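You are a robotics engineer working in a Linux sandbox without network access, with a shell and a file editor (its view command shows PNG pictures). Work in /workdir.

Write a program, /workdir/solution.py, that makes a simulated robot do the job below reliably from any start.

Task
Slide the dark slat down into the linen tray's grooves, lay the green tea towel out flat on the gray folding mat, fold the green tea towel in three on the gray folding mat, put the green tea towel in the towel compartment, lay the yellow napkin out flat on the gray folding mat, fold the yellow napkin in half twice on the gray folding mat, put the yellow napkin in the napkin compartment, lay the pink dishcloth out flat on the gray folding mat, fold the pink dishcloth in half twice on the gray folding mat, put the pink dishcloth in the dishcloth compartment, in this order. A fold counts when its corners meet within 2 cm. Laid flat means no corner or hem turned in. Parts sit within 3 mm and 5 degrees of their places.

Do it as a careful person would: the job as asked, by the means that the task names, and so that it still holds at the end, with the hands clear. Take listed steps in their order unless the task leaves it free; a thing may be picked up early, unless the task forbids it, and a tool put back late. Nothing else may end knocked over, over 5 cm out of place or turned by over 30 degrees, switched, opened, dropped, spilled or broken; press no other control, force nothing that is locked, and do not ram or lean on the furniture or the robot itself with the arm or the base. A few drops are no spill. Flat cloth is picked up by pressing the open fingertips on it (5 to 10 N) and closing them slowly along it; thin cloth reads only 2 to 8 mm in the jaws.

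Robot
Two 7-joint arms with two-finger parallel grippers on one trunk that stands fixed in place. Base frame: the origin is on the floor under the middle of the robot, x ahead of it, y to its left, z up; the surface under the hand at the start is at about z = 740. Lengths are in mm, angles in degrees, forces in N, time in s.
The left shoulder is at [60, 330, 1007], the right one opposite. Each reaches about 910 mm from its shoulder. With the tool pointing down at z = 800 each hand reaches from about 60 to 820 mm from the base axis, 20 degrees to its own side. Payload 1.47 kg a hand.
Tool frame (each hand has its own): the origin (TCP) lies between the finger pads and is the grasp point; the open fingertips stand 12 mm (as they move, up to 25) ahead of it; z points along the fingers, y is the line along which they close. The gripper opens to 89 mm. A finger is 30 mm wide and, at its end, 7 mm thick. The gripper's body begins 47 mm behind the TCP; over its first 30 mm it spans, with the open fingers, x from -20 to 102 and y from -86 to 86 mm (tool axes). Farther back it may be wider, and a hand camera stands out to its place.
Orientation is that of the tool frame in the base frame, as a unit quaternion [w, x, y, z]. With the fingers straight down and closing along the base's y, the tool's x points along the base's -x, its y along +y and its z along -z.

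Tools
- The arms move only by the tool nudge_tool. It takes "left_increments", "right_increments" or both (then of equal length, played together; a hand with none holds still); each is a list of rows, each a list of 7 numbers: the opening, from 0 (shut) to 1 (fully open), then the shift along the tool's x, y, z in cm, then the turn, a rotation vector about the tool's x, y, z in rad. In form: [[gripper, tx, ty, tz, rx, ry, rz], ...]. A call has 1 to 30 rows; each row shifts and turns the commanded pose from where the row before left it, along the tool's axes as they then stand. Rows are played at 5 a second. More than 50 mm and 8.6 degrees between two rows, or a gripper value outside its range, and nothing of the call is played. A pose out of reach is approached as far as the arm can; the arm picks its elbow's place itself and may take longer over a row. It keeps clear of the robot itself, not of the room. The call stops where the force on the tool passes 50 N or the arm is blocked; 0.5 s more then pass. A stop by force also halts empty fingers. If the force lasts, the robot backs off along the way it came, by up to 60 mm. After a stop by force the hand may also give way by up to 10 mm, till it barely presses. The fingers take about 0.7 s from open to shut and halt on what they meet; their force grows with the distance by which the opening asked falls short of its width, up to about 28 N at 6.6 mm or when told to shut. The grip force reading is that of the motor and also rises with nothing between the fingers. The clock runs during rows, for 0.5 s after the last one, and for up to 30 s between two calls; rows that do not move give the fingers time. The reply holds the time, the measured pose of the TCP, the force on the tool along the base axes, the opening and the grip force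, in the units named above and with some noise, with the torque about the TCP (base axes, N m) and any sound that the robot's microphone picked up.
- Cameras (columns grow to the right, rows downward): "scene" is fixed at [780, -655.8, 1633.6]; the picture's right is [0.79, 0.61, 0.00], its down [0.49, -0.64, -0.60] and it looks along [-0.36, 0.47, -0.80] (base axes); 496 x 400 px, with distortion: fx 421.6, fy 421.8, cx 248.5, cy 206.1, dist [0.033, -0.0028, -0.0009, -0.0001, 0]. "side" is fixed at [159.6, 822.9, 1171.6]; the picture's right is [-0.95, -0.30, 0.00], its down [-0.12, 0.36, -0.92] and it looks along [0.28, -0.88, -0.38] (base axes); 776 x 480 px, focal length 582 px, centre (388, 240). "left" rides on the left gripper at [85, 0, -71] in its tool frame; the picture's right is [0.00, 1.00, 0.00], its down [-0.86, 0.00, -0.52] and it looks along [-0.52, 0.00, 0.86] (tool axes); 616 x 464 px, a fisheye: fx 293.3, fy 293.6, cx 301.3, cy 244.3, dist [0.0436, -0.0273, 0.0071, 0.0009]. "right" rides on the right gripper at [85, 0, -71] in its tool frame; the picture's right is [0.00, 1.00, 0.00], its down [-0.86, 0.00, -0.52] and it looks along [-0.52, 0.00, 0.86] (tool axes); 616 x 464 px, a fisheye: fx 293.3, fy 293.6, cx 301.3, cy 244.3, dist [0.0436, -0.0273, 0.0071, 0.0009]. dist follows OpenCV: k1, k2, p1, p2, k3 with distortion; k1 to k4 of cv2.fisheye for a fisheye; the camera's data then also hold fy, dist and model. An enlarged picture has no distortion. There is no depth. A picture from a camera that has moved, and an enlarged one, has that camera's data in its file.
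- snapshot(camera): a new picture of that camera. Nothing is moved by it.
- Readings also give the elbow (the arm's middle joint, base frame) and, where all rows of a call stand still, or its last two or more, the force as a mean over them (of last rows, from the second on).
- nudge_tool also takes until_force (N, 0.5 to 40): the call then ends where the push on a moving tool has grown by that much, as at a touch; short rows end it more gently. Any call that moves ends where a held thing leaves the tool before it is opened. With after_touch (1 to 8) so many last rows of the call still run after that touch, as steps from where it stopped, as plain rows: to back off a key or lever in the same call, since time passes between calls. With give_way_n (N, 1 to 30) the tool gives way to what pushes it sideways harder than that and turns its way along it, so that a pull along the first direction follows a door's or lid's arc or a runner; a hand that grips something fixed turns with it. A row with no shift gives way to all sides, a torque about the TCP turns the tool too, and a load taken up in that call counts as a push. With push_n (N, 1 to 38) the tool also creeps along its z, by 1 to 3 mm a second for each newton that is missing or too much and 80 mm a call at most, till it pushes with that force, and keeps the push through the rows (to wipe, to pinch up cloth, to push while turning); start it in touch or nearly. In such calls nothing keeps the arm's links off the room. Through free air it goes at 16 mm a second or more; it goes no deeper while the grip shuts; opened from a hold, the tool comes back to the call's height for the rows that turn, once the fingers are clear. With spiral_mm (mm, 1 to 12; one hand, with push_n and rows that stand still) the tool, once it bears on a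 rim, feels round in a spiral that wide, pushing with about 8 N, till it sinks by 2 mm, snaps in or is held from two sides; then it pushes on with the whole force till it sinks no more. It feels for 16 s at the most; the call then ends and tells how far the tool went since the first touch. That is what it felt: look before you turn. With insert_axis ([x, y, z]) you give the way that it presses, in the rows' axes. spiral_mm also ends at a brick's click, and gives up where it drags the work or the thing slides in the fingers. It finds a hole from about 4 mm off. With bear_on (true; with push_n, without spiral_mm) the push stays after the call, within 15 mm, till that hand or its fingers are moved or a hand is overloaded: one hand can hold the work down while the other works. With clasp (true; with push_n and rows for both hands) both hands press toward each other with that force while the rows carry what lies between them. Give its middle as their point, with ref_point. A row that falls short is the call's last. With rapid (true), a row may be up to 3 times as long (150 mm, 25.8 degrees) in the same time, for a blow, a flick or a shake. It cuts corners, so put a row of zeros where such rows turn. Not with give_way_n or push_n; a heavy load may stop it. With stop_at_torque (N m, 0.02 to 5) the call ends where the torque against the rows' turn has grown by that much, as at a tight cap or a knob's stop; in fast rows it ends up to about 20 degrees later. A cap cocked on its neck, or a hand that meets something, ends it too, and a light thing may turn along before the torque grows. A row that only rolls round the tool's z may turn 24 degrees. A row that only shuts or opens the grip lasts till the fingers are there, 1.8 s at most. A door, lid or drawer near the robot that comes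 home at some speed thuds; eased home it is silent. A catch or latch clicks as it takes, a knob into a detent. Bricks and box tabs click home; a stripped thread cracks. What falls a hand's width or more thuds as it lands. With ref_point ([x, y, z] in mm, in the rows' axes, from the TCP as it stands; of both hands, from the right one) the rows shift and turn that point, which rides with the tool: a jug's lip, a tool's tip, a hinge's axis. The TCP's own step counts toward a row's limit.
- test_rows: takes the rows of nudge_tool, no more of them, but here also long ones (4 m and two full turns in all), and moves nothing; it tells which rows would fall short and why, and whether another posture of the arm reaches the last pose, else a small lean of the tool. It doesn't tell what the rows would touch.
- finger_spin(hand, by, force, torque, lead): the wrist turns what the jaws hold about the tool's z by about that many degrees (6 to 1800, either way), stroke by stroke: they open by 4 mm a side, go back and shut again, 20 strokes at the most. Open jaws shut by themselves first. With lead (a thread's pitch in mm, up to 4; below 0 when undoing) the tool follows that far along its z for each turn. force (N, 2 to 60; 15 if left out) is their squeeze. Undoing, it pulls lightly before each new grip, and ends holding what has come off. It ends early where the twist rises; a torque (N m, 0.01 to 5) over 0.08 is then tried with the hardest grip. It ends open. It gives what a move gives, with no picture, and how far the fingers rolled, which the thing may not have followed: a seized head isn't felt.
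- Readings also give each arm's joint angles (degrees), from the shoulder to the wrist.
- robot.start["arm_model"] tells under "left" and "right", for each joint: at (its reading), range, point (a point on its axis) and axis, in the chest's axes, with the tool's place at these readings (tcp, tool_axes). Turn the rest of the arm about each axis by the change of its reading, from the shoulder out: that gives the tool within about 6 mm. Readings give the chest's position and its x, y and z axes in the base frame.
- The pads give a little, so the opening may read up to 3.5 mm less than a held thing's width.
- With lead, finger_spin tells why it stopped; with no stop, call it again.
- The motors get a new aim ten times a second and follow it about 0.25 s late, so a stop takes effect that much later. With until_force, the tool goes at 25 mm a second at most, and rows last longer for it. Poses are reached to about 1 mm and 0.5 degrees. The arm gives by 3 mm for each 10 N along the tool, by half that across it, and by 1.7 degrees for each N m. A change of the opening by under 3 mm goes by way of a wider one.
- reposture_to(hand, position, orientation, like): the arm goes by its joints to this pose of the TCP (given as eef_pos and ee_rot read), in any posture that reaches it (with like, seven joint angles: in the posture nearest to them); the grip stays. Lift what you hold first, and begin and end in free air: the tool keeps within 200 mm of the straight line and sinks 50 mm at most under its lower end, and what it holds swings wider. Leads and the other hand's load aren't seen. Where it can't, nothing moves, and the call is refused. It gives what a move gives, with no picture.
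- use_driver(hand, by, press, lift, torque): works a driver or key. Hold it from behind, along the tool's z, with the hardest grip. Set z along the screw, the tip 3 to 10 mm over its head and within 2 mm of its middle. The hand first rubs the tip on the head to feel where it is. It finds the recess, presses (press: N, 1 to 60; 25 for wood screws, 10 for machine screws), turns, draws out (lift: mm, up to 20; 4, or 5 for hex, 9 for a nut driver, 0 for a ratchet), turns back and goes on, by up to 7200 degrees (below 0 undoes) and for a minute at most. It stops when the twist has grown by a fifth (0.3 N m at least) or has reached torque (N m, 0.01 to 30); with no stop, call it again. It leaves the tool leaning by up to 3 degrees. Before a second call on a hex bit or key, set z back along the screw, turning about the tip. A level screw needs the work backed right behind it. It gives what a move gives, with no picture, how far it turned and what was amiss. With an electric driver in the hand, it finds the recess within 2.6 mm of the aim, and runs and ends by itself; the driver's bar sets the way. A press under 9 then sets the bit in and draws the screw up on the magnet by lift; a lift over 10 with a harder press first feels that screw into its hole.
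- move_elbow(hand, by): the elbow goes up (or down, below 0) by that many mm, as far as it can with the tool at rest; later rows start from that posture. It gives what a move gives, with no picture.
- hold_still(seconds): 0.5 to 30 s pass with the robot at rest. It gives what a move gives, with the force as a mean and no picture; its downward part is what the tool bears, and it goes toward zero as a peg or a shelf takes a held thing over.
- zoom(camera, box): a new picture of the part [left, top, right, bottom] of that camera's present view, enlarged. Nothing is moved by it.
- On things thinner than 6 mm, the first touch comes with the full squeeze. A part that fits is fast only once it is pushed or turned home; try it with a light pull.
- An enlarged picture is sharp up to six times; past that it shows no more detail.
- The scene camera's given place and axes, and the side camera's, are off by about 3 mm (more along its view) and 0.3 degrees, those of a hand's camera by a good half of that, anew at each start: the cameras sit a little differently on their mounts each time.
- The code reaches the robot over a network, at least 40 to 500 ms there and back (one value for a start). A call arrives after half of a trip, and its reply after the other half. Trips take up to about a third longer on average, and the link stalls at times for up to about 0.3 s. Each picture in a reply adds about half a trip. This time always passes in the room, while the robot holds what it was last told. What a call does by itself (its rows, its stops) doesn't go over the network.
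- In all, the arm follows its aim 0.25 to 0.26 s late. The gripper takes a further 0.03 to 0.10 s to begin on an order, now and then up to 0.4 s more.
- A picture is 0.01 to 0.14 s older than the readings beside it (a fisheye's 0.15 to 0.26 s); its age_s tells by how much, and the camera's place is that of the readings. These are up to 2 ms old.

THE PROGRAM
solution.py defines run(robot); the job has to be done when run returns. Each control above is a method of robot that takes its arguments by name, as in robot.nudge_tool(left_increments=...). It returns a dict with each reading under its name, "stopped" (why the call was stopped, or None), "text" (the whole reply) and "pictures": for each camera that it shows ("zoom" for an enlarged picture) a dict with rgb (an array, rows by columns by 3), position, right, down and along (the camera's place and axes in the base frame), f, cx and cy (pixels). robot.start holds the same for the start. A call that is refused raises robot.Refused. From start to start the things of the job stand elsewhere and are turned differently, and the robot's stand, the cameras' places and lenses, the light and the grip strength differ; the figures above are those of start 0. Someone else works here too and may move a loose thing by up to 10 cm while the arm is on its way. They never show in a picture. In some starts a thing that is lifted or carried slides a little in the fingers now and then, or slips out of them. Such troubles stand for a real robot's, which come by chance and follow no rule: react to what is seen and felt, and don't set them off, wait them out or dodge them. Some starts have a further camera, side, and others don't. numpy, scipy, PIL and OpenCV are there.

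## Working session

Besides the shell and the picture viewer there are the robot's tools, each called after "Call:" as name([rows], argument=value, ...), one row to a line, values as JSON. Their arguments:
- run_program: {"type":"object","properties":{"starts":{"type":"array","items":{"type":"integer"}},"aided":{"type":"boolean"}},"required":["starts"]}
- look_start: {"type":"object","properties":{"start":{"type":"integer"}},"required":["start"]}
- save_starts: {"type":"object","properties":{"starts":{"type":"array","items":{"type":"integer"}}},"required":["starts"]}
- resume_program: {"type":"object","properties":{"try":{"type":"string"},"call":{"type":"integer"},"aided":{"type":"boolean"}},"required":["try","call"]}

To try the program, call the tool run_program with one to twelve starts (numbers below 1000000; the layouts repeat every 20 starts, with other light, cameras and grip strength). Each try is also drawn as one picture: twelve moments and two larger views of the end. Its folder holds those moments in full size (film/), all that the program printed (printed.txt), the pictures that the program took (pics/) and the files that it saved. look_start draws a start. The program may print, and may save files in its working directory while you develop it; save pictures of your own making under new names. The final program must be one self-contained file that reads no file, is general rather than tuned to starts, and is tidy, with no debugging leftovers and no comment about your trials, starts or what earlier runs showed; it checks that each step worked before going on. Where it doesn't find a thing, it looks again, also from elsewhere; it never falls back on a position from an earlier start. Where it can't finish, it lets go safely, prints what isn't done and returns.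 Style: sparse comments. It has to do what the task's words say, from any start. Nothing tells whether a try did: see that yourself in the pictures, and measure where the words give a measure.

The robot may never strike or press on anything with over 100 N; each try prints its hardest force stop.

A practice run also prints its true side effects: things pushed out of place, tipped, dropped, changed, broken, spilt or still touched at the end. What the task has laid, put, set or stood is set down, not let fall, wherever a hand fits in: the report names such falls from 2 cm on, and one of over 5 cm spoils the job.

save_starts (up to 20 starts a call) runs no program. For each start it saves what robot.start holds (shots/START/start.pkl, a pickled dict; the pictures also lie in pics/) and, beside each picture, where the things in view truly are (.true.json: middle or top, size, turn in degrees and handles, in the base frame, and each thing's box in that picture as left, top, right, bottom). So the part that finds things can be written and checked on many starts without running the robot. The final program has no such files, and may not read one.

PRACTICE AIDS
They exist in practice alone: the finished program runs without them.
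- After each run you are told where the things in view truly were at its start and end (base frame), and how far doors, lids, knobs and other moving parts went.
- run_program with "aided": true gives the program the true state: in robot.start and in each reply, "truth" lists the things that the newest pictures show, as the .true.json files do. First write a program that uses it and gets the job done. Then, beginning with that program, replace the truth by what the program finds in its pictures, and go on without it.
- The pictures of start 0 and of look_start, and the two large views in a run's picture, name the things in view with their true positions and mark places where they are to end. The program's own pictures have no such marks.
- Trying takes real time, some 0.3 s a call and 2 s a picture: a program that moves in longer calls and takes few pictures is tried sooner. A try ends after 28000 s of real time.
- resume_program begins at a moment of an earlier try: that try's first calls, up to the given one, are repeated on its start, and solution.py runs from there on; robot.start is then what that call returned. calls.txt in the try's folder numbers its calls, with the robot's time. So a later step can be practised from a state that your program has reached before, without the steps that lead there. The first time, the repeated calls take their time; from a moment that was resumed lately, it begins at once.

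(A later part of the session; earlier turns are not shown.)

```bash
cd /workdir; cat dev/p7_cloth.py
```

```text
class Cloth:
    """One cloth's way from its heap over the mat into its compartment."""
    RIDGE = 44.0  # cloth gathered for a crease
    PLEAT, HEM = 36.0, 15.0  # cloth gathered along a hem, and how far from the hem

    def __init__(self, bench, name):
        self.bench, self.rig, self.mat, self.name = bench, bench.rig, bench.mat, name
        self.fingers = Fingers(bench)
        self.length, self.width = CLOTHS[name]
        self.oblong = self.length > self.width
        self.size = CLOTHS[name]  # as measured when it lay flat
        self.place = None  # where to look for it
        self.let_go = None  # where the two hands last let go of it
        self.areas = []  # what it covered before each lay with two hands since it was last trailed
        self.mends, self.rubbed = 0, False  # lays that left it nearly flat; whether a corner was rubbed since

    def put_away(self):
        """Works till the cloth lies folded in its compartment; every step is checked and redone if need be."""
        steps = [self.fold_in_three, self.stow] if self.oblong else [self.halve, self.quarter, self.stow]
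        done = None
        for _ in range(60):
            try:
                shape = self.look()
                done = next((n for n in ((0,) if done is None else (done + 1, done, 0))
                             if (self.is_stowed(shape) if n == len(steps) else self.is_folded(shape, n))), None)
                log("STATE", self.name, done, round(self.rig.last["time_s"]))  # DEV
                if done == len(steps):
                    self.save("STOWED")  # DEV
                    return True
                if self.rig.last["time_s"] > DEV_LIMIT: break  # DEV
                if done is not None: self.close_up(shape)  # DEV
                if done == 0:
                    self.size = sorted(shape.quad.lengths.reshape(2, 2).mean(0))[::-1]
                    self.mends, self.areas, self.let_go = 0, [], None
                (self.flatten if done is None else steps[done])(shape)
            except Setback as e:
                log("SETBACK", e); print(round(self.rig.last["time_s"]), self.name, str(e)[:70])  # DEV
                self.put_down()
        return False

    def look(self):
        bench, rig = self.bench, self.rig
        for attempt in range(4):
            if self.place is None:
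                bench.overview(attempt)
                masks = [(plan.cloth_mask(self.name), plan) for plan in bench.plans]
                mask, plan = max(masks, key=lambda m: m[0].sum())
                if not mask.any():
                    continue
                self.place = plan.place(ndimage.center_of_mass(mask))
            hand = "left" if self.place[1] > 60 else "right"
            rig.travel({hand: bench.above(hand, self.place), OTHER[hand]: bench.parked(OTHER[hand])}, rest=1)
            view = bench.view(hand)
            for h in HANDS:
                rig.tidy_arm(h)
            plan = Plan(view, self.place + [30, 0], (460, 680), MAT_Z + 2)
            mask = plan.cloth_mask(self.name)
            self.shot = plan, hand, view[0]  # DEV
            if not mask.any():
                self.place = None
                continue
            shape = Shape(plan, mask)
            log("LOOK", self.name, "area", shape.area, shape.whole, shape.quad.lengths.round(), "misfit %.1f" % shape.quad.misfit, shape.quad.gaps[:, 0].round(), shape.quad.centre.round(), "yaw %.0f" % wrap(bearing(shape.quad.sides[0]), 90))  # DEV
            if shape.whole and dist(shape.centre, self.place) < 190 or attempt > 1:
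                bench.recheck_tray(view)
                return shape
            self.place = shape.centre
        raise Setback("the cloth is not in sight")

    def excess(self, shape, length, width):
        """By how much the outline's four sides are longer than they should be."""
        sides = shape.quad.lengths
        return np.roll(sides, int(sides[0] + sides[2] < sides[1] + sides[3])) - sorted((length, width))[::-1] * 2

    def is_full(self, shape):
        excess = self.excess(shape, self.length, self.width)
        scale = np.clip(max(excess[::2].mean(), excess[1::2].mean()), -3, 3)
        return excess.min() > scale - 9 and excess.max() < 15 and shape.area > 0.92 * self.length * self.width

    def is_flat(self, shape):
        return self.is_full(shape) and shape.quad.misfit < (10 + self.mends if self.mends < 4 else 22)

    def off_mat(self, shape):
        return (np.abs(self.mat.local(shape.quad.corners)) - np.array(MAT_SIZE[:2]) / 2).max(0)

    def folded_size(self, folds):
        return (self.size[0] / 3, self.size[1]) if self.oblong else (np.mean(self.size) / 2, np.mean(self.size) / folds)

    def is_folded(self, shape, folds):
        """Layers that miss each other make the outline larger than a true fold's."""
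        if not folds:
            return self.is_flat(shape) and self.off_mat(shape).max() < 10
        excess = self.excess(shape, *self.folded_size(folds))
        log("EXCESS", folds, excess.round(1))  # DEV
        return shape.quad.misfit < 13 and excess.min() > -14 and (excess < [12 if folds > 1 else 18, 12] * 2).all()

    def is_stowed(self, shape):
        excess = self.excess(shape, *self.folded_size(2))
        log("EXCESS stow", excess.round(1))  # DEV
        return shape.quad.misfit < 14 and excess.min() > -19 and excess.max() < 17 \
            and self.bench.compartment(self.name).covers(shape.line, 4).all()

    def put_down(self):
        """Lays on the mat whatever still hangs from a hand, and frees the hands."""
        rig = self.rig
        self.let_go = None
        holding = [h for h in HANDS if rig.aim[h].w < 1 and rig.width(h) > 0.6 and rig.aim[h].z > RIM_Z + 15]
        try:
            if holding:
                return self.trail_from(max(holding, key=lambda h: rig.aim[h].x))
        except Setback:
            for h in holding:
                rig.move({h: rig.aim[h].but(xy=self.mat.xy, z=MAT_Z + 60)} if rig.width(h) > 0.6 else {h: rig.aim[h]})
        rig.move({h: [p.but(w=40, up=3), p.but(w=40, z=max(p.z, 900))] for h, p in rig.aim.items()})

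    # Laying flat

    def flatten(self, shape):
        self.place = self.mat.xy
        gaps, share = shape.quad.gaps[:, 0], shape.area / (self.length * self.width)
        if self.is_full(shape) and 10 < gaps.max() < 24 and not self.rubbed:
            self.rubbed = True
            return self.turn_out(shape, shape.quad.corners[np.argmax(gaps)], gaps.max())
        self.mends += share > 0.88
        # A flaw is first left to hang out; if it stays, it is pinched, stretched and wiped.
        pair = self.best_pair(shape, self.hem_options(shape)) if share > 0.88 and self.mends % 2 == 0 else None
        if pair: SAVED[-1] += " flip"; log("FLIP")  # DEV
        stuck = len(self.areas) > 1 and share < min(1.05 * max(self.areas[-2:]), 0.8) \
            and self.areas[-1] < 1.05 * self.areas[-2]
        if not pair and not stuck and self.mat.covers(shape.centre, 20):
            pair = self.best_pair(shape, self.pair_options(shape))
        self.let_go, self.rubbed, self.areas = None, False, self.areas + [share] if pair else []
        self.lay_by_pair(*pair) if pair else self.drag(shape)

    def turn_out(self, shape, corner, gap):
        """Rubs a corner in and out again, which unrolls a tip that lies under it or on it."""
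        inward = heading(self.mat.yaw + 45 + 90 * math.floor((bearing(shape.centre - corner) - self.mat.yaw) / 90))
        spot = corner + inward * (gap + 7)
        hold = easiest([Hold({hand: spot}, bearing(-inward)) for hand in HANDS], [], False)
        self.save("rub %.0f" % gap, [spot])  # DEV
        (hand, grip), = hold.grips(4, level=False).items()
        self.fingers.rub(hand, grip, [inward * (2 * gap + 10), -inward * 3])

    def finger_room(self, shape, pose):
        """How far the open fingers stay from everything but this cloth."""
        ridge = heading(pose.yaw)
        prints = np.array([pose.xy + ridge * a + perp(ridge) * b * (pose.w / 2 + 8)
                           for a in (-15, 0, 15) for b in (-1, 0, 1)])
        if self.bench.tray.covers(pose.xy):
            return 10.0 if any(box.covers(prints, -7).all() for box in self.bench.compartments()) else -50.0
        return min(shape.plan.sample(shape.room, prints).min(), 5 - self.bench.overlap(pose))

    def drag(self, shape):
        """Picks the cloth up by its best corner and trails it onto the mat."""
        spots = [(0.25 + t.squareness, t.at + t.inward * (18 + VAR["flap"]), -t.inward) for t in shape.tips]
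        for i in range(0, len(shape.line), 40):
            out = -perp(unit(shape.line[(i + 12) % len(shape.line)] - shape.line[i - 12]))
            spots.append((0.0, shape.line[i] - out * 28, out))
        options = []
        for (worth, spot, out), hand in itertools.product(spots, HANDS):
            hold = Hold({hand: spot}, bearing(out))
            strain = hold.suit([])
            if strain < math.inf and self.mat.local(spot)[0] > -155:
                crowded = max(8 - self.finger_room(shape, hold.grips(36)[hand]), 0)
                options.append((worth - strain / 100 - crowded / 8 + SIDE[hand] * (spot[1] - self.mat.xy[1]) / 2000, hold))
        if not options:
            raise Setback("the cloth is out of reach")
        hold = max(options, key=lambda option: option[0])[1]
        self.save("drag", hold.spots.values())  # DEV
        self.fingers.pinch(hold.grips(36))
        self.rig.go(hold.poses(hold.centre, MAT_Z + 0.6 * math.hypot(self.length, self.width), hold.way))
        self.trail(hold)

    def trail_from(self, hand):
        """Lets go with the other hand and trails the cloth with this one."""
        rig, other = self.rig, OTHER[hand]
        rig.go({other: rig.aim[other].but(w=40, up=3)}, rest=2)
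        rig.travel({other: self.bench.parked(other, 190).but(up=70)})
        hold = Hold({hand: rig.aim[hand].xy}, self.mat.yaw - 90 * SIDE[hand])
        hold.base[hand] = rig.aim[hand].yaw - hold.line
        self.trail(hold)

    def trail(self, hold):
        hand = hold.hands[0]
        way, hang = self.mat.yaw - 90 * SIDE[hand], math.hypot(self.length, self.width) - 30
        end = self.mat.xy + heading(way) * min(hang / 2 - 15, 205)
        start = end - heading(way) * (hang + (10 if self.oblong else 50))
        hold.steer(start, end, way)
        self.place = self.mat.xy
        self.rig.travel({OTHER[hand]: self.bench.parked(OTHER[hand], 150)})
        self.lay(hold, self.entry(hold, start, way, hang), end, way)
        self.fingers.smooth_open({hand: heading(way)}, 44)

    def spot_at(self, tip, toward):
        """Where and along which bearing to pinch a tip whose hem should run that way."""
        k = int(np.argmax(np.dot(tip.edges, toward)))
        edge = tip.edges[k]
        if tip.squareness > 0.3 and edge @ toward > 0.85:
            return tip.at + edge * (self.PLEAT / 2 + VAR["flap"]) + perp(edge) * (1 - 2 * k) * self.HEM, bearing(edge)
        return tip.at + unit(tip.inward + 0.5 * toward) * (24 + VAR["flap"]), bearing(toward)

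    def pair_options(self, shape):
        """Pairs of pinches: worth, spots, bearings to close along and, if they seem to span a hem, its outer side."""
        diagonal = math.hypot(self.length, self.width)
        for a, b in itertools.permutations(shape.tips, 2):
            chord, span = unit(b.at - a.at), dist(a.at, b.at)
            spots, along = zip(self.spot_at(a, chord), self.spot_at(b, -chord))
            again = self.let_go is not None and all(np.linalg.norm(self.let_go - s, axis=1).min() < 55 for s in spots)
            k, short = int(np.argmax(np.dot(a.edges, chord))), 1 - span / self.length
            skew = wrap(bearing(a.edges[k]) - bearing(chord))
            fit = math.exp(-(short / (0.2 if short > 0 else 0.09)) ** 2 - (skew / 24) ** 2)
            mate = b.squareness * (np.dot(b.edges, -chord).max() > 0.85)
            out, worth = perp(chord) * (2 * k - 1), a.squareness * fit * (1.4 + 0.8 * mate) * (0.25 if again else 1)
            if self.oblong and worth > 0.2:
                worth *= np.clip(0.35 + 3.5 * shape.weave(a.at, b.at, -out), 0.3, 1.3)
            yield worth, spots, along, bearing(out)
            if span > 0.68 * diagonal and not again:
                # Off the diagonal, so that a square's other two corners do not come to lie on each other.
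                k = int(np.argmax(a.runs))
                aside = 0 if self.oblong or a.squareness < 0.3 else min(a.runs[k] - 10, 75)
                if aside > 35:
                    spots = a.at + a.edges[k] * aside + perp(a.edges[k]) * (1 - 2 * k) * 20, spots[1]
                yield 0.2 + 0.35 * span / diagonal + 0.1 * a.squareness + aside / 1000, spots, along, None

    def hem_options(self, shape):
        """Pairs of pinches that take a nearly flat cloth by a flawed hem and turn it over."""
        for corner, side, gaps in zip(shape.quad.corners, shape.quad.sides, shape.quad.gaps):
            along, inward = unit(side), perp(unit(side))
            hem = (shape.line[np.abs((shape.line - corner) @ inward - self.HEM) < 8] - corner) @ along
            if len(hem) and np.ptp(hem) > self.length - 50:
                ends = hem.min() + self.PLEAT / 2 + VAR["flap"], hem.max() - self.PLEAT / 2 - VAR["flap"]
                spots = [corner + inward * self.HEM + along * end for end in ends]
                yield 1 + min(gaps.max(), 40) / 20, spots, [bearing(along)] * 2, bearing(inward)

    def best_pair(self, shape, options):
        best, choice = 0.25, None
        for worth, spots, along, out in sorted(options, key=lambda option: -option[0])[:8]:
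            if worth < best or self.mat.local(spots)[:, 0].min() < -150 or dist(*spots) < 145:
                continue
            for hold in Hold.pairs(spots, out or 0.0, along):
                hold = hold if out is not None else Hold(hold.spots, hold.line - 90, dict(zip(HANDS, [hold.line] * 2)))
                way = self.mat.yaw + 90 + hold.flip
                value = worth - hold.suit([(centre, way) for centre in self.course(hold, way, out is not None)]) / 200
                if value > best and min(self.finger_room(shape, p) for p in hold.grips(self.PLEAT).values()) > -12:
                    best, choice = value, (hold, way, out is not None)
        if choice: self.save("%.1f %d %s" % (best, choice[1], "hem" if choice[2] else "diag"), choice[0].spots.values())  # DEV
        return choice

    def course(self, hold, way, hem):
        """Where the held line starts and ends when the cloth is laid across the mat."""
        half, front = MAT_SIZE[0] / 2, self.width / 2 - self.HEM if hem else 85
        y = np.clip(MAT_SIZE[1] / 2 - hold.gap / 2 - 55, 0, 60)
        if abs(wrap(way - self.mat.yaw)) < 90:
            return self.mat.at(-half - 40, y)[:2], self.mat.at(front, y)[:2]
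        return self.mat.at(half + 39, y)[:2], self.mat.at(-front, y)[:2]

    def stretch(self, hold, centre, z, way, limit):
        """Moves the hands apart till the cloth between them is taut."""
        taut = self.rig.move(hold.poses(centre, z, way, gap=max(limit, hold.gap + 20)), step=6, until_force=2.5)
        hold.gap = dist(self.rig.aim["left"].xy, self.rig.aim["right"].xy) - 3
        log("STRETCH", round(hold.gap), bool(taut), self.rig.width("left"), self.rig.width("right"))  # DEV
        self.fingers.check(HANDS)

    def lay_by_pair(self, hold, way, hem):
        """Lifts the cloth by two points, stretches it and draws it across the mat."""
        rig, grips = self.rig, hold.grips(self.PLEAT)
        self.fingers.pinch(grips, pushes={h: hold.inward(h, p) for h, p in grips.items()} if hold.gap > 168 else None)
        hold.gap = dist(rig.aim["left"].xy, rig.aim["right"].xy) - 4
        z, centre = MAT_Z + self.width, self.mat.at(-6, np.clip(self.mat.local(hold.centre)[1], 0, 60))[:2]
        rig.go(track(hold.poses(hold.centre, MAT_Z + 70, hold.way), hold.poses(centre, z, way)))
        self.fingers.check(HANDS)
        self.stretch(hold, centre, z, way, math.hypot(self.length, self.width) - 60)
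        if hold.gap > self.length - 2 * VAR["flap"] - 36:
            hem, way, hold.flip = False, self.mat.yaw, -90
        start, end = self.course(hold, way, hem)
        ahead, hang = heading(way), self.width - 25
        at = lambda centre, height, **how: hold.poses(centre, MAT_Z + height, way, **how)
        if ahead @ self.mat.axes[:2, 0] > 0:
            entry = at(start, hang + 25, lean=-25 * ahead), at(start, hang - 35, lean=-25 * ahead)
        else:
            entry = at(start, hang + 60), at(start + ahead * 15, hang - 10)
        self.lay(hold, entry, end, way, VAR["sweep"])
        self.let_go = np.array([rig.aim[h].xy for h in HANDS])
        self.spread(hold, 1 + 2 * VAR["sweep"] / (self.PLEAT + 6))

    def spread(self, hold, stroke=1.0, layers=1):
        """Lets go of a hem with both hands, wiping it outward."""
        self.fingers.smooth_open({h: -stroke * hold.inward(h, self.rig.aim[h]) for h in HANDS}, self.PLEAT + 6, layers)

    def entry(self, hold, start, way, hang):
        """Two stages that bring the low end of hanging cloth down on the mat, trailing."""
        return (hold.poses(start, MAT_Z + hang + 22, way),
                hold.poses(start + heading(way) * min(70, hang / 2), MAT_Z + hang - min(30, hang / 6), way))

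    def lay(self, hold, entry, end, way, sweep=0.0):
        """Draws hanging cloth down onto the mat, its low end first; a last sweep inward turns the corners out."""
        self.rig.go(entry[0], rest=1)
        self.fingers.check(hold.hands)
        low = lambda height, gap: {h: p.but(up=sag(p))
                                   for h, p in hold.poses(end, MAT_Z + height, way, gap, level=True).items()}
        last = [low(8 + sweep, None), low(3, hold.gap - 2 * sweep)] if sweep else [low(7, None)]
        self.rig.go(track(entry[1], hold.poses(end - heading(way) * 35, MAT_Z + 30 + sweep, way), *last),
                    step=[35, 40, 20, 12])

    # Folding and stowing

    def crease_hold(self, shape, way, share, goals):
        """Two pinches on the line across the cloth that lies that share of it from its back."""
        c = shape.quad.facing(way)
        a, b = c[3] + (c[0] - c[3]) * share, c[2] + (c[1] - c[2]) * share
        along = unit(b - a)
        self.save("crease", [a, b])  # DEV
        return easiest(Hold.pairs([a + along * 20, b - along * 20], bearing(-perp(along))), goals)

    def fold_in_three(self, shape):
        """Carries the line a third from the back to the front edge; the cloth falls into three layers."""
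        way = self.mat.yaw + 90
        c = shape.quad.facing(way)
        front, third = (c[0] + c[1]) / 2, (dist(c[0], c[3]) + dist(c[1], c[2])) / 6
        hold = self.crease_hold(shape, way, 0.339, [(front, way)])
        ahead, rise = heading(hold.way), third - self.RIDGE / 2
        crease = hold.centre + ahead * third
        at = lambda centre, height: hold.poses(centre, MAT_Z + height, hold.way)
        self.fingers.pinch(hold.grips(self.RIDGE))
        self.rig.go(track(at(hold.centre + ahead * 25, 60), at(crease - ahead * 20, rise + 12),
                          at(crease + ahead * 10, rise + 12)), rest=1)
        self.fingers.check(HANDS)
        self.rig.go(track(at(crease + ahead * rise * 0.5, rise * 0.8), at(crease + ahead * rise * 0.85, rise * 0.4),
                          at(front - ahead * (self.RIDGE / 2 + 4), 8)), step=25)
        self.fingers.tip_over(HANDS, hold.way, 3)

    def halve(self, shape):
        """Lifts the cloth by its middle line, so that the halves hang together, and lays it down again."""
        way, hang = self.mat.yaw, (self.length - VAR["ridge"]) / 2
        end = self.mat.at(hang - self.length / 4, 30)[:2]
        start = end - heading(way) * (hang + 60)
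        hold = self.crease_hold(shape, way, 0.5, [(start, way), (end, way)])
        self.fingers.pinch(hold.grips(VAR["ridge"]))
        self.rig.go(hold.poses(hold.centre, MAT_Z + self.length / 2, hold.way))
        self.lay(hold, self.entry(hold, start, way, hang), end, way)
        self.fingers.tip_over(HANDS, way, 2)

    def peel(self, hold, hang):
        """Lifts a held edge back over the cloth, so that the layers rise without being dragged."""
        self.rig.go(hold.poses(hold.centre - heading(hold.way) * hang * 0.75, MAT_Z + hang * 0.8 + 20, hold.way))

    def quarter(self, shape):
        """Hangs the strip from one end, lays its lower half down backward and brings the held end over it."""
        way, (mode, bite) = self.mat.yaw - 90, VAR["bite"]
        edge, out, length = shape.edge(way)
        ahead, hang = heading(way), length - bite
        opening = bite + 5 if mode == "shove" else bite - 9
        hold = easiest([Hold({"right": edge - out * (bite - opening / 2)}, bearing(out))], [(self.mat.xy, way)])
        self.save("%s %d" % (mode, bite), hold.spots.values())  # DEV
        self.fingers.pinch(hold.grips(opening, 4.0 * (mode == "shove")), 2, {"right": -out})
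        self.peel(hold, hang)
        at = lambda centre, height: hold.poses(centre, MAT_Z + height, way)
        free_end = self.mat.xy + ahead * length / 4
        back, end = free_end - ahead * (hang - 3), free_end - ahead * bite
        self.rig.go(at(free_end + ahead * 60, hang + 20), rest=1)
        self.fingers.check(hold.hands)
        self.rig.go(track(at(free_end - ahead * 35, hang - 35), at(back + ahead * 25, 35), at(back, 22)), step=[35, 40, 20])
        radius = dist(back, end) / 2
        self.rig.go(track(*[at((back + end) / 2 - ahead * radius * math.cos(t), 22 - 13 * t / math.pi + radius * math.sin(t))
                            for t in np.linspace(0.4, math.pi, 8)]))
        self.fingers.smooth_open({"right": ahead}, bite + 4, 3)

    def stow(self, shape):
        """Pinches along the fold that ties the layers together and draws the cloth over the rim into its place."""
        box, inset, layers = self.bench.compartment(self.name), 13.0, 3 if self.oblong else 4
        side, way = (self.mat.yaw - 90, box.yaw + 180) if self.oblong else (self.mat.yaw + 90, box.yaw)
        edge, out, length = shape.edge(side)
        middle, along, hang, ahead = edge - out * inset, perp(out), length - inset, heading(way)
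        if self.oblong:
            half = along * (self.width / 2 - self.PLEAT / 2 - 18)
            holds = Hold.pairs([middle + half, middle - half], bearing(out), [bearing(along)] * 2)
        else:
            hand = "left" if box.xy[1] > 60 else "right"
            holds = [Hold({hand: middle}, bearing(out), {hand: bearing(along)})]
        hold = easiest(holds, [(box.xy, way)])
        self.save("stow", hold.spots.values())  # DEV
        pleat = self.PLEAT if self.oblong else VAR["pleat"]
        grips = hold.grips(pleat)
        self.fingers.pinch(grips, layers, {h: hold.inward(h, p) for h, p in grips.items()} if self.oblong else None)
        hold.gap = max(hold.gap - self.PLEAT - 2, 0.0)
        self.peel(hold, hang)
        at = lambda centre, z, lean=0.0: hold.poses(centre, z, way, lean=-lean * ahead)
        start, end = box.xy - ahead * (box.size[0] / 2 + (10 if self.oblong else 25)), box.xy + ahead * (length / 2 - inset)
        top = RIM_Z + hang + 30
        self.rig.go(track(hold.poses(hold.centre - out * hang * 0.75, top, hold.way), at(start, top, 25)), rest=1)
        self.fingers.check(hold.hands)
        self.place = box.xy
        last = {h: p.but(up=sag(p)) for h, p in at(end, TRAY_FLOOR + 10).items()}
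        self.rig.go(track(at(start, top - 48, 25), at(start + ahead * 55, top - 72, 25), at(end - ahead * 35, RIM_Z + 12), last),
                    step=25)
        if self.oblong:
            self.spread(hold, 1.0, layers)
        else:
            self.fingers.smooth_open({hand: np.zeros(2)}, pleat + 4, layers)

    def save(self, text, spots=()):  # DEV
        plan = self.shot[0]; im = np.clip(plan.rgb, 0, 255).astype(np.uint8)[:, :, ::-1].copy()  # DEV
        for q in spots: cv2.circle(im, tuple(int(v) for v in plan.cell(q)[::-1]), 7, (0, 0, 255), 2)  # DEV
        cv2.putText(im, "%d %s" % (len(SAVED), text), (5, 50), 0, 1.4, (255, 0, 0), 3)  # DEV
        cv2.imwrite("top%02d.jpg" % len(SAVED), im); log("SAVE", len(SAVED), text); SAVED.append(text)  # DEV
        if text == "STOWED": self.close_up(None)  # DEV

    def close_up(self, shape):  # DEV
        if shape is not None and shape.area > 0.6 * self.length * self.width: return  # DEV
        if shape is not None and not self.oblong and shape.area > 0.35 * self.length * self.width: return  # DEV
        at = self.place if shape is None else shape.centre; u, v = project(self.shot[2], [*at, 745]); r = 125 if self.oblong else 85  # DEV
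        z = self.rig.robot.zoom(camera=self.shot[1], box=[int(max(u - r, 0)), int(max(v - r, 0)), int(u + r), int(v + r)])["pictures"]["zoom"]  # DEV
        cv2.imwrite("near%02d_%s.jpg" % (len(SAVED), "end" if shape is None else "fold"), z["rgb"][:, :, ::-1])  # DEV
```

```bash
cd /workdir; cat dev/p3_hold.py dev/p4_bench.py dev/p6_fingers.py dev/p8_run.py
```

```text
# Balls that enclose a hand: tool x, tool y, height above the fingertips, radius.
BULK = np.array([[0, 0, 85, 45], [0, 25, 105, 40], [0, -25, 105, 40], [0, 0, 150, 45],
                 [85, 0, 95, 22], [0, 0, 200, 52], [0, 0, 265, 55]], float)


def clearance(poses):
    left, right = (tcp + (BULK[:, :3] * [1, 1, -1] + [0, 0, TIP]) @ axes.T
                   for tcp, axes in (p.frame() for p in poses.values()))
    return (np.linalg.norm(left[:, None] - right, axis=2) - BULK[:, 3:] - BULK[:, 3]).min()


def sag(pose):
    """How much lower than their middle the leaning fingertips reach."""
    ridge = heading(pose.yaw)
    return np.abs(np.sin(np.radians([pose.lean @ ridge, pose.lean @ perp(ridge)]))) @ [15.0, pose.w / 2]


def track(*stages):
    return {h: [stage[h] for stage in stages] for h in stages[0]}


def crossed(places):
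    """Whether the nearer hand is so far on the other's side that the arms would meet."""
    return len(places) == 2 and any(
        SIDE[h] * p[1] < -190 and p[0] < places[OTHER[h]][0] + 40 and SIDE[h] * (p[1] - places[OTHER[h]][1]) < 130
        for h, p in places.items())


class Hold:
    """One or two pinches on a line of a cloth; `way` is the bearing from the cloth's body toward that line.

    The fingers close across the line, or else along the given bearings, which run roughly along it."""

    def __init__(self, spots, way, along=None):
        self.spots, self.hands, self.offset = spots, list(spots), 90 if along else 0
        self.centre = np.mean(list(spots.values()), axis=0)
        self.gap, self.line, self.base = 0.0, way + 90, {}
        if len(spots) == 2:
            self.gap = dist(*spots.values())
            self.line = 90 + wrap(bearing(spots["left"] - spots["right"]) - 90)
        self.flip = math.copysign(90, wrap(way - self.line))
        self.way = self.line + self.flip
        self.twist = {h: float(np.clip(wrap(along[h] - self.line, 180), -45, 45)) if along else 0.0 for h in spots}

    @classmethod
    def pairs(cls, spots, way, along=None):
        """Both ways to share two spots between the hands."""
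        return [cls({h: spots[i] for h, i in zip(HANDS, order)}, way,
                    along and {h: along[i] for h, i in zip(HANDS, order)}) for order in ((0, 1), (1, 0))]

    def line_for(self, way):
        near = 90 if self.gap else self.line
        return near + wrap(way - self.flip - near)

    def places(self, centre, line, gap=None):
        half = heading(line) * (self.gap if gap is None else gap) / 2
        return {h: centre + SIDE[h] * half for h in self.hands}

    def suit(self, goals, level=True):
        """Turns the hands so that the wrists can follow to the goals (centre, way); gives the strain of that."""
        stages = [(self.spots, self.line)]
        stages += [(self.places(centre, self.line_for(way)), self.line_for(way)) for centre, way in goals]
        if self.gap and any(abs(line - 90) > 110 or crossed(places) for places, line in stages):
            return math.inf
        turns = [[(max(abs(wrist_turn(h, places[h], line + base)) for places, line in stages), base)
                  for base in range(self.offset - 720, 721, 180)] for h in self.hands]
        best = math.inf, None
        for choice in itertools.product(*(sorted(t)[:2] for t in turns)):
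            self.base = {h: base for h, (_, base) in zip(self.hands, choice)}
            turn, poses = max(choice)[0], self.grips(44, level=level)
            if poses and turn < 160:
                strain = max(turn - 100, 0) ** 2 / 20 + turn / 20
                strain += sum(np.linalg.norm(p.lean) / 2 + 4 * max(230 - stretch_of(h, p), 0) for h, p in poses.items())
                best = min(best, (strain, self.base), key=lambda option: option[0])
        self.base = best[1]
        reach = max(dist(xy, SHOULDER[h][:2]) for places, _ in stages for h, xy in places.items())
        return best[0] + 0.3 * max(reach - 700, 0) + 0.1 * abs(stages[-1][1] - self.line)

    def steer(self, start, end, way):
        """For one hand: of the turn toward that way, keeps as much as the wrist can make from start to end."""
        hand = self.hands[0]
        first, last = (wrist_turn(hand, xy, self.line_for(way) + self.base[hand]) for xy in (start, end))
        turn, room = (first + last) / 2, 145 - abs(last - first) / 2
        self.base[hand] += float(np.clip(wrap(turn), -room, room)) - turn

    def inward(self, hand, pose):
        """The direction along the held line from this hand toward the other."""
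        return -SIDE[hand] * heading(pose.yaw - self.base[hand])

    def apart(self, poses, level):
        """Leans the hands away from each other till they are clear; None if that is not enough."""
        for tilt in range(0, 27, 2):
            out = {}
            for h, p in poses.items():
                out[h] = reaching(h, p.but(lean=p.lean + self.inward(h, p) * tilt), heading(p.yaw) if level else None)
            if not self.gap or clearance(out) > 14:
                return out
        return None

    def grips(self, opening, lean=0.0, level=True):
        for share in (1.0, 0.6, 0.3, 0.0):
            poses = {h: Pose(*xy, MAT_Z, self.line + share * self.twist[h] + self.base[h],
                             *(-lean * heading(self.way)), opening) for h, xy in self.spots.items()}
            if share and any(abs(wrist_turn(h, p.xy, p.yaw)) > 140 for h, p in poses.items()):
                continue
            poses = self.apart(poses, level)
            if poses:
                return poses
        return None

    def poses(self, centre, z, way, gap=None, lean=(0.0, 0.0), level=False):
        line = self.line_for(way)
        places = self.places(centre, line, gap)
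        poses = self.apart({h: Pose(*xy, z, line + self.base[h], *lean) for h, xy in places.items()}, level)
        if not poses:
            raise Setback("the hands would meet")
        return poses


def easiest(holds, goals, level=True):
    """The hold that strains the arms least on the way to the goals."""
    strains = [hold.suit(goals, level) for hold in holds]
    if min(strains) == math.inf:
        raise Setback("the hands cannot reach round the cloth")
    return holds[int(np.argmin(strains))]


def rectangle(points, foot, size):
    """A level block over a patch of points, with its long side along its y and its x away from the robot."""
    centre, sides, angle = cv2.minAreaRect(points.astype(np.float32))
    return Box.level(centre, foot, wrap(angle + 90 * (sides[0] > sides[1]), 180), size)


class Bench:
    """What the hand cameras have shown of the mat, the tray and the loose things."""
    GROOVE, DIVIDER = 169.0, -15.0  # along the tray from its middle, toward the end with the slat

    def __init__(self, rig):
        self.rig, self.white = rig, {}
        self.mat = self.tray = None
        self.slat_end, self.napkin_inner = 1, True
        self.plans = []

    def view(self, hand):
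        picture = self.rig.snapshot(hand)
        if hand not in self.white:
            self.white[hand] = white_of(picture)
        return picture, clear_part(picture, self.rig.aim[hand].w), self.white[hand]

    @staticmethod
    def above(hand, xy, z=1040.0):
        """The pose that puts the hand's camera over a place."""
        return reaching(hand, Pose(xy[0] - 70, xy[1], z, SIDE[hand] * 180, 12, 0, FULL_OPEN))

    def parked(self, hand, out=0.0):
        return Pose(400, SIDE[hand] * (330 + out) - 40, 980, SIDE[hand] * 180, w=self.rig.aim[hand].w)

    def overview(self, attempt=0):
        """Looks at the whole bench with both hands, from other places at each attempt."""
        x, y = ((590, 190), (520, 300), (640, 150))[attempt % 3]
        self.rig.travel({h: self.above(h, (x, SIDE[h] * y - 70)) for h in HANDS}, rest=1)
        views = [self.view(h) for h in HANDS]
        for h in HANDS:
            self.rig.tidy_arm(h)
        self.plans = [Plan(view, (550, -50), (620, 1200), 762, 2.0) for view in views]
        return views

    def survey(self):
        for attempt in range(3):
            views = self.overview(attempt)
            self.tray, self.mat = self.locate("tray", TRAY_SIZE), self.locate("mat", MAT_SIZE)
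            if self.tray and self.mat:
                break
        else:
            raise Setback("the tray or the mat is not in sight")
        nearest = lambda at: min(views, key=lambda view: dist(view[0]["position"], at))
        ends = {end: self.tray.at(y=end * self.GROOVE) for end in (1, -1)}
        self.slat_end = max(ends, key=lambda end: self.ribs(nearest(ends[end]), self.tray, end)[1])
        inner, outer = (self.lettering(nearest(box.centre), box) for box in self.compartments()[1:])
        self.napkin_inner = inner > outer
        log("SURVEY", self.tray.xy.round(1), round(self.tray.yaw, 1), self.mat.xy.round(1), round(self.mat.yaw, 1), self.slat_end, round(inner, 1), round(outer, 1))  # DEV

    def locate(self, name, size):
        patches = [patch for plan in self.plans for patch in plan.patches(name, 0.15 * size[0] * size[1])[:1]]
        for points in [np.vstack(patches), *patches] if patches else ():
            box, match = rectangle(points, TABLE_Z, size).fitted(self.plans, name, (8, 8, 0, 0, 0, 2), 3)
            if match > 0.8:
                return box
        return None

    def recheck_tray(self, view):
        """Follows the tray if the view shows that it was moved."""
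        plan = Plan(view, self.tray.centre, (420, 940), 762, 2.0)
        tray, match = self.tray.fitted([plan], "tray", (8, 8, 0, 0, 0, 1))
        log("TRAY", (tray.xy - self.tray.xy).round(1), round(tray.yaw, 1), round(match, 2))  # DEV
        if match > 0.85 and np.abs(tray.corners() - self.tray.corners()).max() > 9:
            self.tray = tray

    def ribs(self, view, tray, end):
        """How far along the tray the groove in its far wall is, by the bright tops of its ribs, and how clearly."""
        wall = TRAY_SIZE[0] / 2 - WALL
        plan = Plan(view, tray.at(wall, end * self.GROOVE), (80, 80), RIM_Z, 0.5)
        along = end * self.GROOVE + np.arange(-28, 28.1, 0.25)
        offset = np.abs(np.arange(-15, 15.1, 0.25))
        tops, sides = np.abs(offset - 8.3) < 1.9, (offset < 4.2) | (offset > 12.4)
        best = 0.0, end * self.GROOVE
        for inset in np.arange(0.5, 6, 0.5):
            strip = [[tray.at(wall - inset - k, y)[:2] for y in along] for k in (-1.5, 0, 1.5)]
            profile = np.log(plan.sample(plan.light, strip).mean(0) + 4)
            answer = np.convolve(profile, tops / tops.sum() - sides / sides.sum(), "valid")
            best = max(best, (answer.max(), along[60 + answer.argmax()]))
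        return best[::-1]

    @staticmethod
    def lettering(view, box):
        """The height of the label in a compartment; the shorter word has the taller letters."""
        plan = Plan(view, box.centre, (240, 240), TRAY_FLOOR)
        cells = [[box.at(x, y)[:2] for y in range(-55, 56)] for x in range(-55, 56)]
        strokes = np.abs(np.diff(np.log(plan.sample(plan.light, cells) + 4), axis=1)).mean(1)
        strokes = np.maximum(strokes - np.median(strokes), 0)
        return strokes[strokes > 0.25 * strokes.max()].sum() / (strokes.max() + 1e-9)

    def compartments(self):
        """The long compartment, then the small ones from the inner to the outer."""
        end = TRAY_SIZE[1] / 2 - WALL / 2
        walls = self.slat_end * np.array([-end, self.DIVIDER, self.GROOVE, end])
        return [Box.level(self.tray.at(y=(a + b) / 2)[:2], TRAY_FLOOR, self.tray.yaw,
                          (TRAY_SIZE[0] - 2 * WALL, abs(b - a) - WALL, RIM_Z - TRAY_FLOOR))
                for a, b in zip(walls, walls[1:])]

    def compartment(self, name):
        return self.compartments()[0 if name == "green" else 1 if (name == "yellow") == self.napkin_inner else 2]

    def floor(self, xy):
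        if self.tray.covers(xy, -WALL):
            return TRAY_FLOOR
        return MAT_Z if self.mat.covers(xy, 10) else TABLE_Z

    def in_wall(self, pose):
        """Whether the fingers at this pose would stand in a wall of the tray."""
        tcp, axes = pose.frame()
        points = tcp + np.array([(x, side * (pose.w / 2 + 8 + 0.45 * back), TIP - back) for x in (-15, 0, 15)
                                 for side in np.linspace(-1, 1, 13) for back in (0, 18, 36)]) @ axes.T
        inside = np.any([box.covers(points[:, :2], -3) for box in self.compartments()], axis=0)
        return bool((self.tray.covers(points[:, :2], 3) & ~inside & (points[:, 2] < RIM_Z + 2)).any())

    def overlap(self, pose):
        """How far the lowered fingers of a hand that is outside the tray reach over its near wall."""
        x, y = self.tray.local(pose.xy)
        if abs(y) > TRAY_SIZE[1] / 2 + 25 or self.tray.covers(pose.xy, -WALL):
            return -1.0
        ridge = np.abs(heading(pose.yaw - self.tray.yaw))
        behind = -40 * np.tan(np.radians(pose.lean)) @ heading(self.tray.yaw)
        return x + max(behind, 0) + ridge @ [15, pose.w / 2 + 25] + TRAY_SIZE[0] / 2 + 5

    def off_tray(self, poses):
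        return {h: p.but(xy=p.xy - heading(self.tray.yaw) * max(self.overlap(p), 0)) for h, p in poses.items()}


class Fingers:
    """Ways to take hold of cloth on the bench and to let go of it."""

    def __init__(self, bench):
        self.bench, self.rig = bench, bench.rig

    def lowered(self, pose, cloth):
        return pose.but(z=self.bench.floor(pose.xy) + tip_lead(pose.w) + sag(pose) + cloth)

    def press(self, low, force, hover=True):
        """Sets the fingertips down; gives the poses at which they press with that force."""
        rig = self.rig
        if hover:
            for h in set(HANDS) - set(low):
                if dist(rig.aim[h][:3], self.bench.parked(h)[:3]) > 130:
                    rig.travel({h: self.bench.parked(h)})
            rig.travel({h: p.but(up=90) for h, p in low.items()})
        rig.go({h: [p.but(up=12), p.but(up=-0.5)] for h, p in low.items()}, step=[45, 6], rest=2)
        for _ in range(4):
            light = [h for h in low if rig.force(h)[2] < 2]
            if not light:
                break
            rig.go({h: rig.aim[h].but(up=-2 * (h in light)) for h in low}, rest=2)
        log("PRESS", [(h, round(rig.force(h)[2], 1)) for h in low])  # DEV
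        return {h: rig.aim[h].but(up=0.3 * (rig.force(h)[2] - force)) for h in low}

    def pinch(self, grips, layers=1, pushes=None, force=9):
        """Gathers the cloth into a ridge; with `pushes`, one finger stays put and the other shoves the cloth to it."""
        rig = self.rig
        steps = max(4, math.ceil(max(p.w for p in grips.values()) / 10))
        low = {h: self.lowered(p, (layers + 1) / 2) for h, p in self.bench.off_tray(grips).items()}

        def closing(h, p, k):
            shut, last = min(k / steps, 1), k > steps
            shift = pushes[h] * (p.w / 2 * shut + 1.2 * last) if pushes else heading(p.yaw) * 1.5 * (k % 2)
            return p.but(xy=p.xy + shift, w=p.w * (1 - (k - 1) / steps),
                         up=tip_lead(p.w * (1 - shut)) - tip_lead(p.w) + 0.8 * last)

        for attempt in range(2):
            down = self.press(low, force, hover=not attempt)
            rig.go({h: [closing(h, p, k) for k in range(1, steps + 2)] for h, p in down.items()}, rest=1)
            log("PINCH", [(h, rig.width(h)) for h in low])  # DEV
            low = {h: p.but(w=p.w + 10, xy=p.xy + (pushes[h] * 12 if pushes else 0))
                   for h, p in low.items() if rig.width(h) < 0.7}
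            if not low:
                return
            low = self.bench.off_tray(low)
            rig.go({h: [rig.aim[h].but(up=12), p.but(up=12)] for h, p in low.items()}, rest=1)
        raise Setback("the fingers closed on nothing")

    def check(self, hands):
        if min(self.rig.width(h) for h in hands) < 0.6:
            raise Setback("the cloth slipped out")

    def smooth_open(self, strokes, opening, layers=1):
        """Presses the ridge down and opens; with a stroke of length 1, one finger stays put and the other wipes."""
        rig = self.rig
        down = {h: self.lowered(rig.aim[h], layers - 1) for h in strokes}
        rig.go(down, step=5, rest=2)
        paths, steps = {}, max(5, math.ceil(opening / 10))
        for h, p in down.items():
            spare = layers - 1 + 0.3 * (rig.force(h)[2] - 6)
            path = [self.lowered(p.but(xy=p.xy + strokes[h] * w / 2, w=w), spare)
                    for w in np.linspace(0, opening, steps + 1)]
            end = path[-1].but(xy=path[-1].xy + strokes[h] * 1.5)
            paths[h] = [q.but(w=before.w) for before, q in zip(path, path[1:])] + [end, end.but(up=15), end.but(up=80)]
        rig.go(paths)

    def tip_over(self, hands, way, layers):
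        """Opens just above the cloth and moves on, so that the ridge falls that way and becomes the crease."""
        strokes = (2, 0, 12), (8, 0, 24), (20, 0, 24), (36, 2, 24), (39, 20, 24), (36, 80, 24)
        down = {h: self.lowered(self.rig.aim[h], 3 + 1.5 * layers) for h in hands}
        self.rig.go({h: [p.but(xy=p.xy + heading(way) * on, up=up, w=w) for on, up, w in strokes]
                     for h, p in down.items()})

    def rub(self, hand, grip, shifts):
        """Draws the cloth along under the pressing fingertips."""
        down = self.press(self.bench.off_tray({hand: self.lowered(grip, 2.0)}), 7)[hand]
        path = [self.bench.off_tray({hand: down.but(xy=down.xy + shift)})[hand] for shift in shifts]
        self.rig.go({hand: [down, *path, path[-1].but(up=12), path[-1].but(up=80)]}, step=[9] * (len(path) + 2) + [45])


NAMES = {"green": "green tea towel", "yellow": "yellow napkin", "pink": "pink dishcloth"}
SAVED, VAR, DEV_LIMIT = [], {}, 400  # DEV


def run(robot):
    rng = np.random.default_rng(int(abs(robot.start["left_eef_pos"][0] * 10 + robot.start["pictures"]["left"]["position"][1] * 100)))  # DEV
    pick = lambda *a: a[rng.integers(len(a))]  # DEV
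    VAR.update(cloth=pick(*CLOTHS), flap=pick(10, 20), ridge=pick(44, 56), bite=pick(("top", 50), ("shove", 36)), pleat=pick(36, 50)); VAR["sweep"] = 7 + VAR["flap"] / 4; log("VAR", VAR)  # DEV
    VAR["drop"] = float(rng.uniform(0.1, 1)) * (rng.random() < 0.0); log(VAR["drop"])  # DEV
    rig = Rig(robot)
    bench = Bench(rig)
    jobs = [("sliding the slat into the grooves", Slat(bench).install)]
    jobs += [("folding and putting away the " + NAMES[name], lambda name=name: Cloth(bench, name).put_away())
             for name in CLOTHS]
    jobs = {"green": jobs[1:], "yellow": jobs[2:], "pink": jobs[:1:-1]}[VAR["cloth"]]  # DEV
    try:
        bench.survey()
        while jobs and jobs[0][1]():
            print(round(rig.last["time_s"]), "done", jobs[0][0][-12:])  # DEV
            jobs.pop(0)
    except (Setback, robot.Refused) as e:
        print("Stopped:", e)
    rig.move({h: [p.but(w=max(p.w, 40), up=2), p.but(w=max(p.w, 40), z=max(p.z, 900)), bench.parked(h).but(w=FULL_OPEN)]
              for h, p in rig.aim.items()})
    jobs = jobs[:1]  # DEV
    for what, _ in jobs:
        print("Not done:", what)
```

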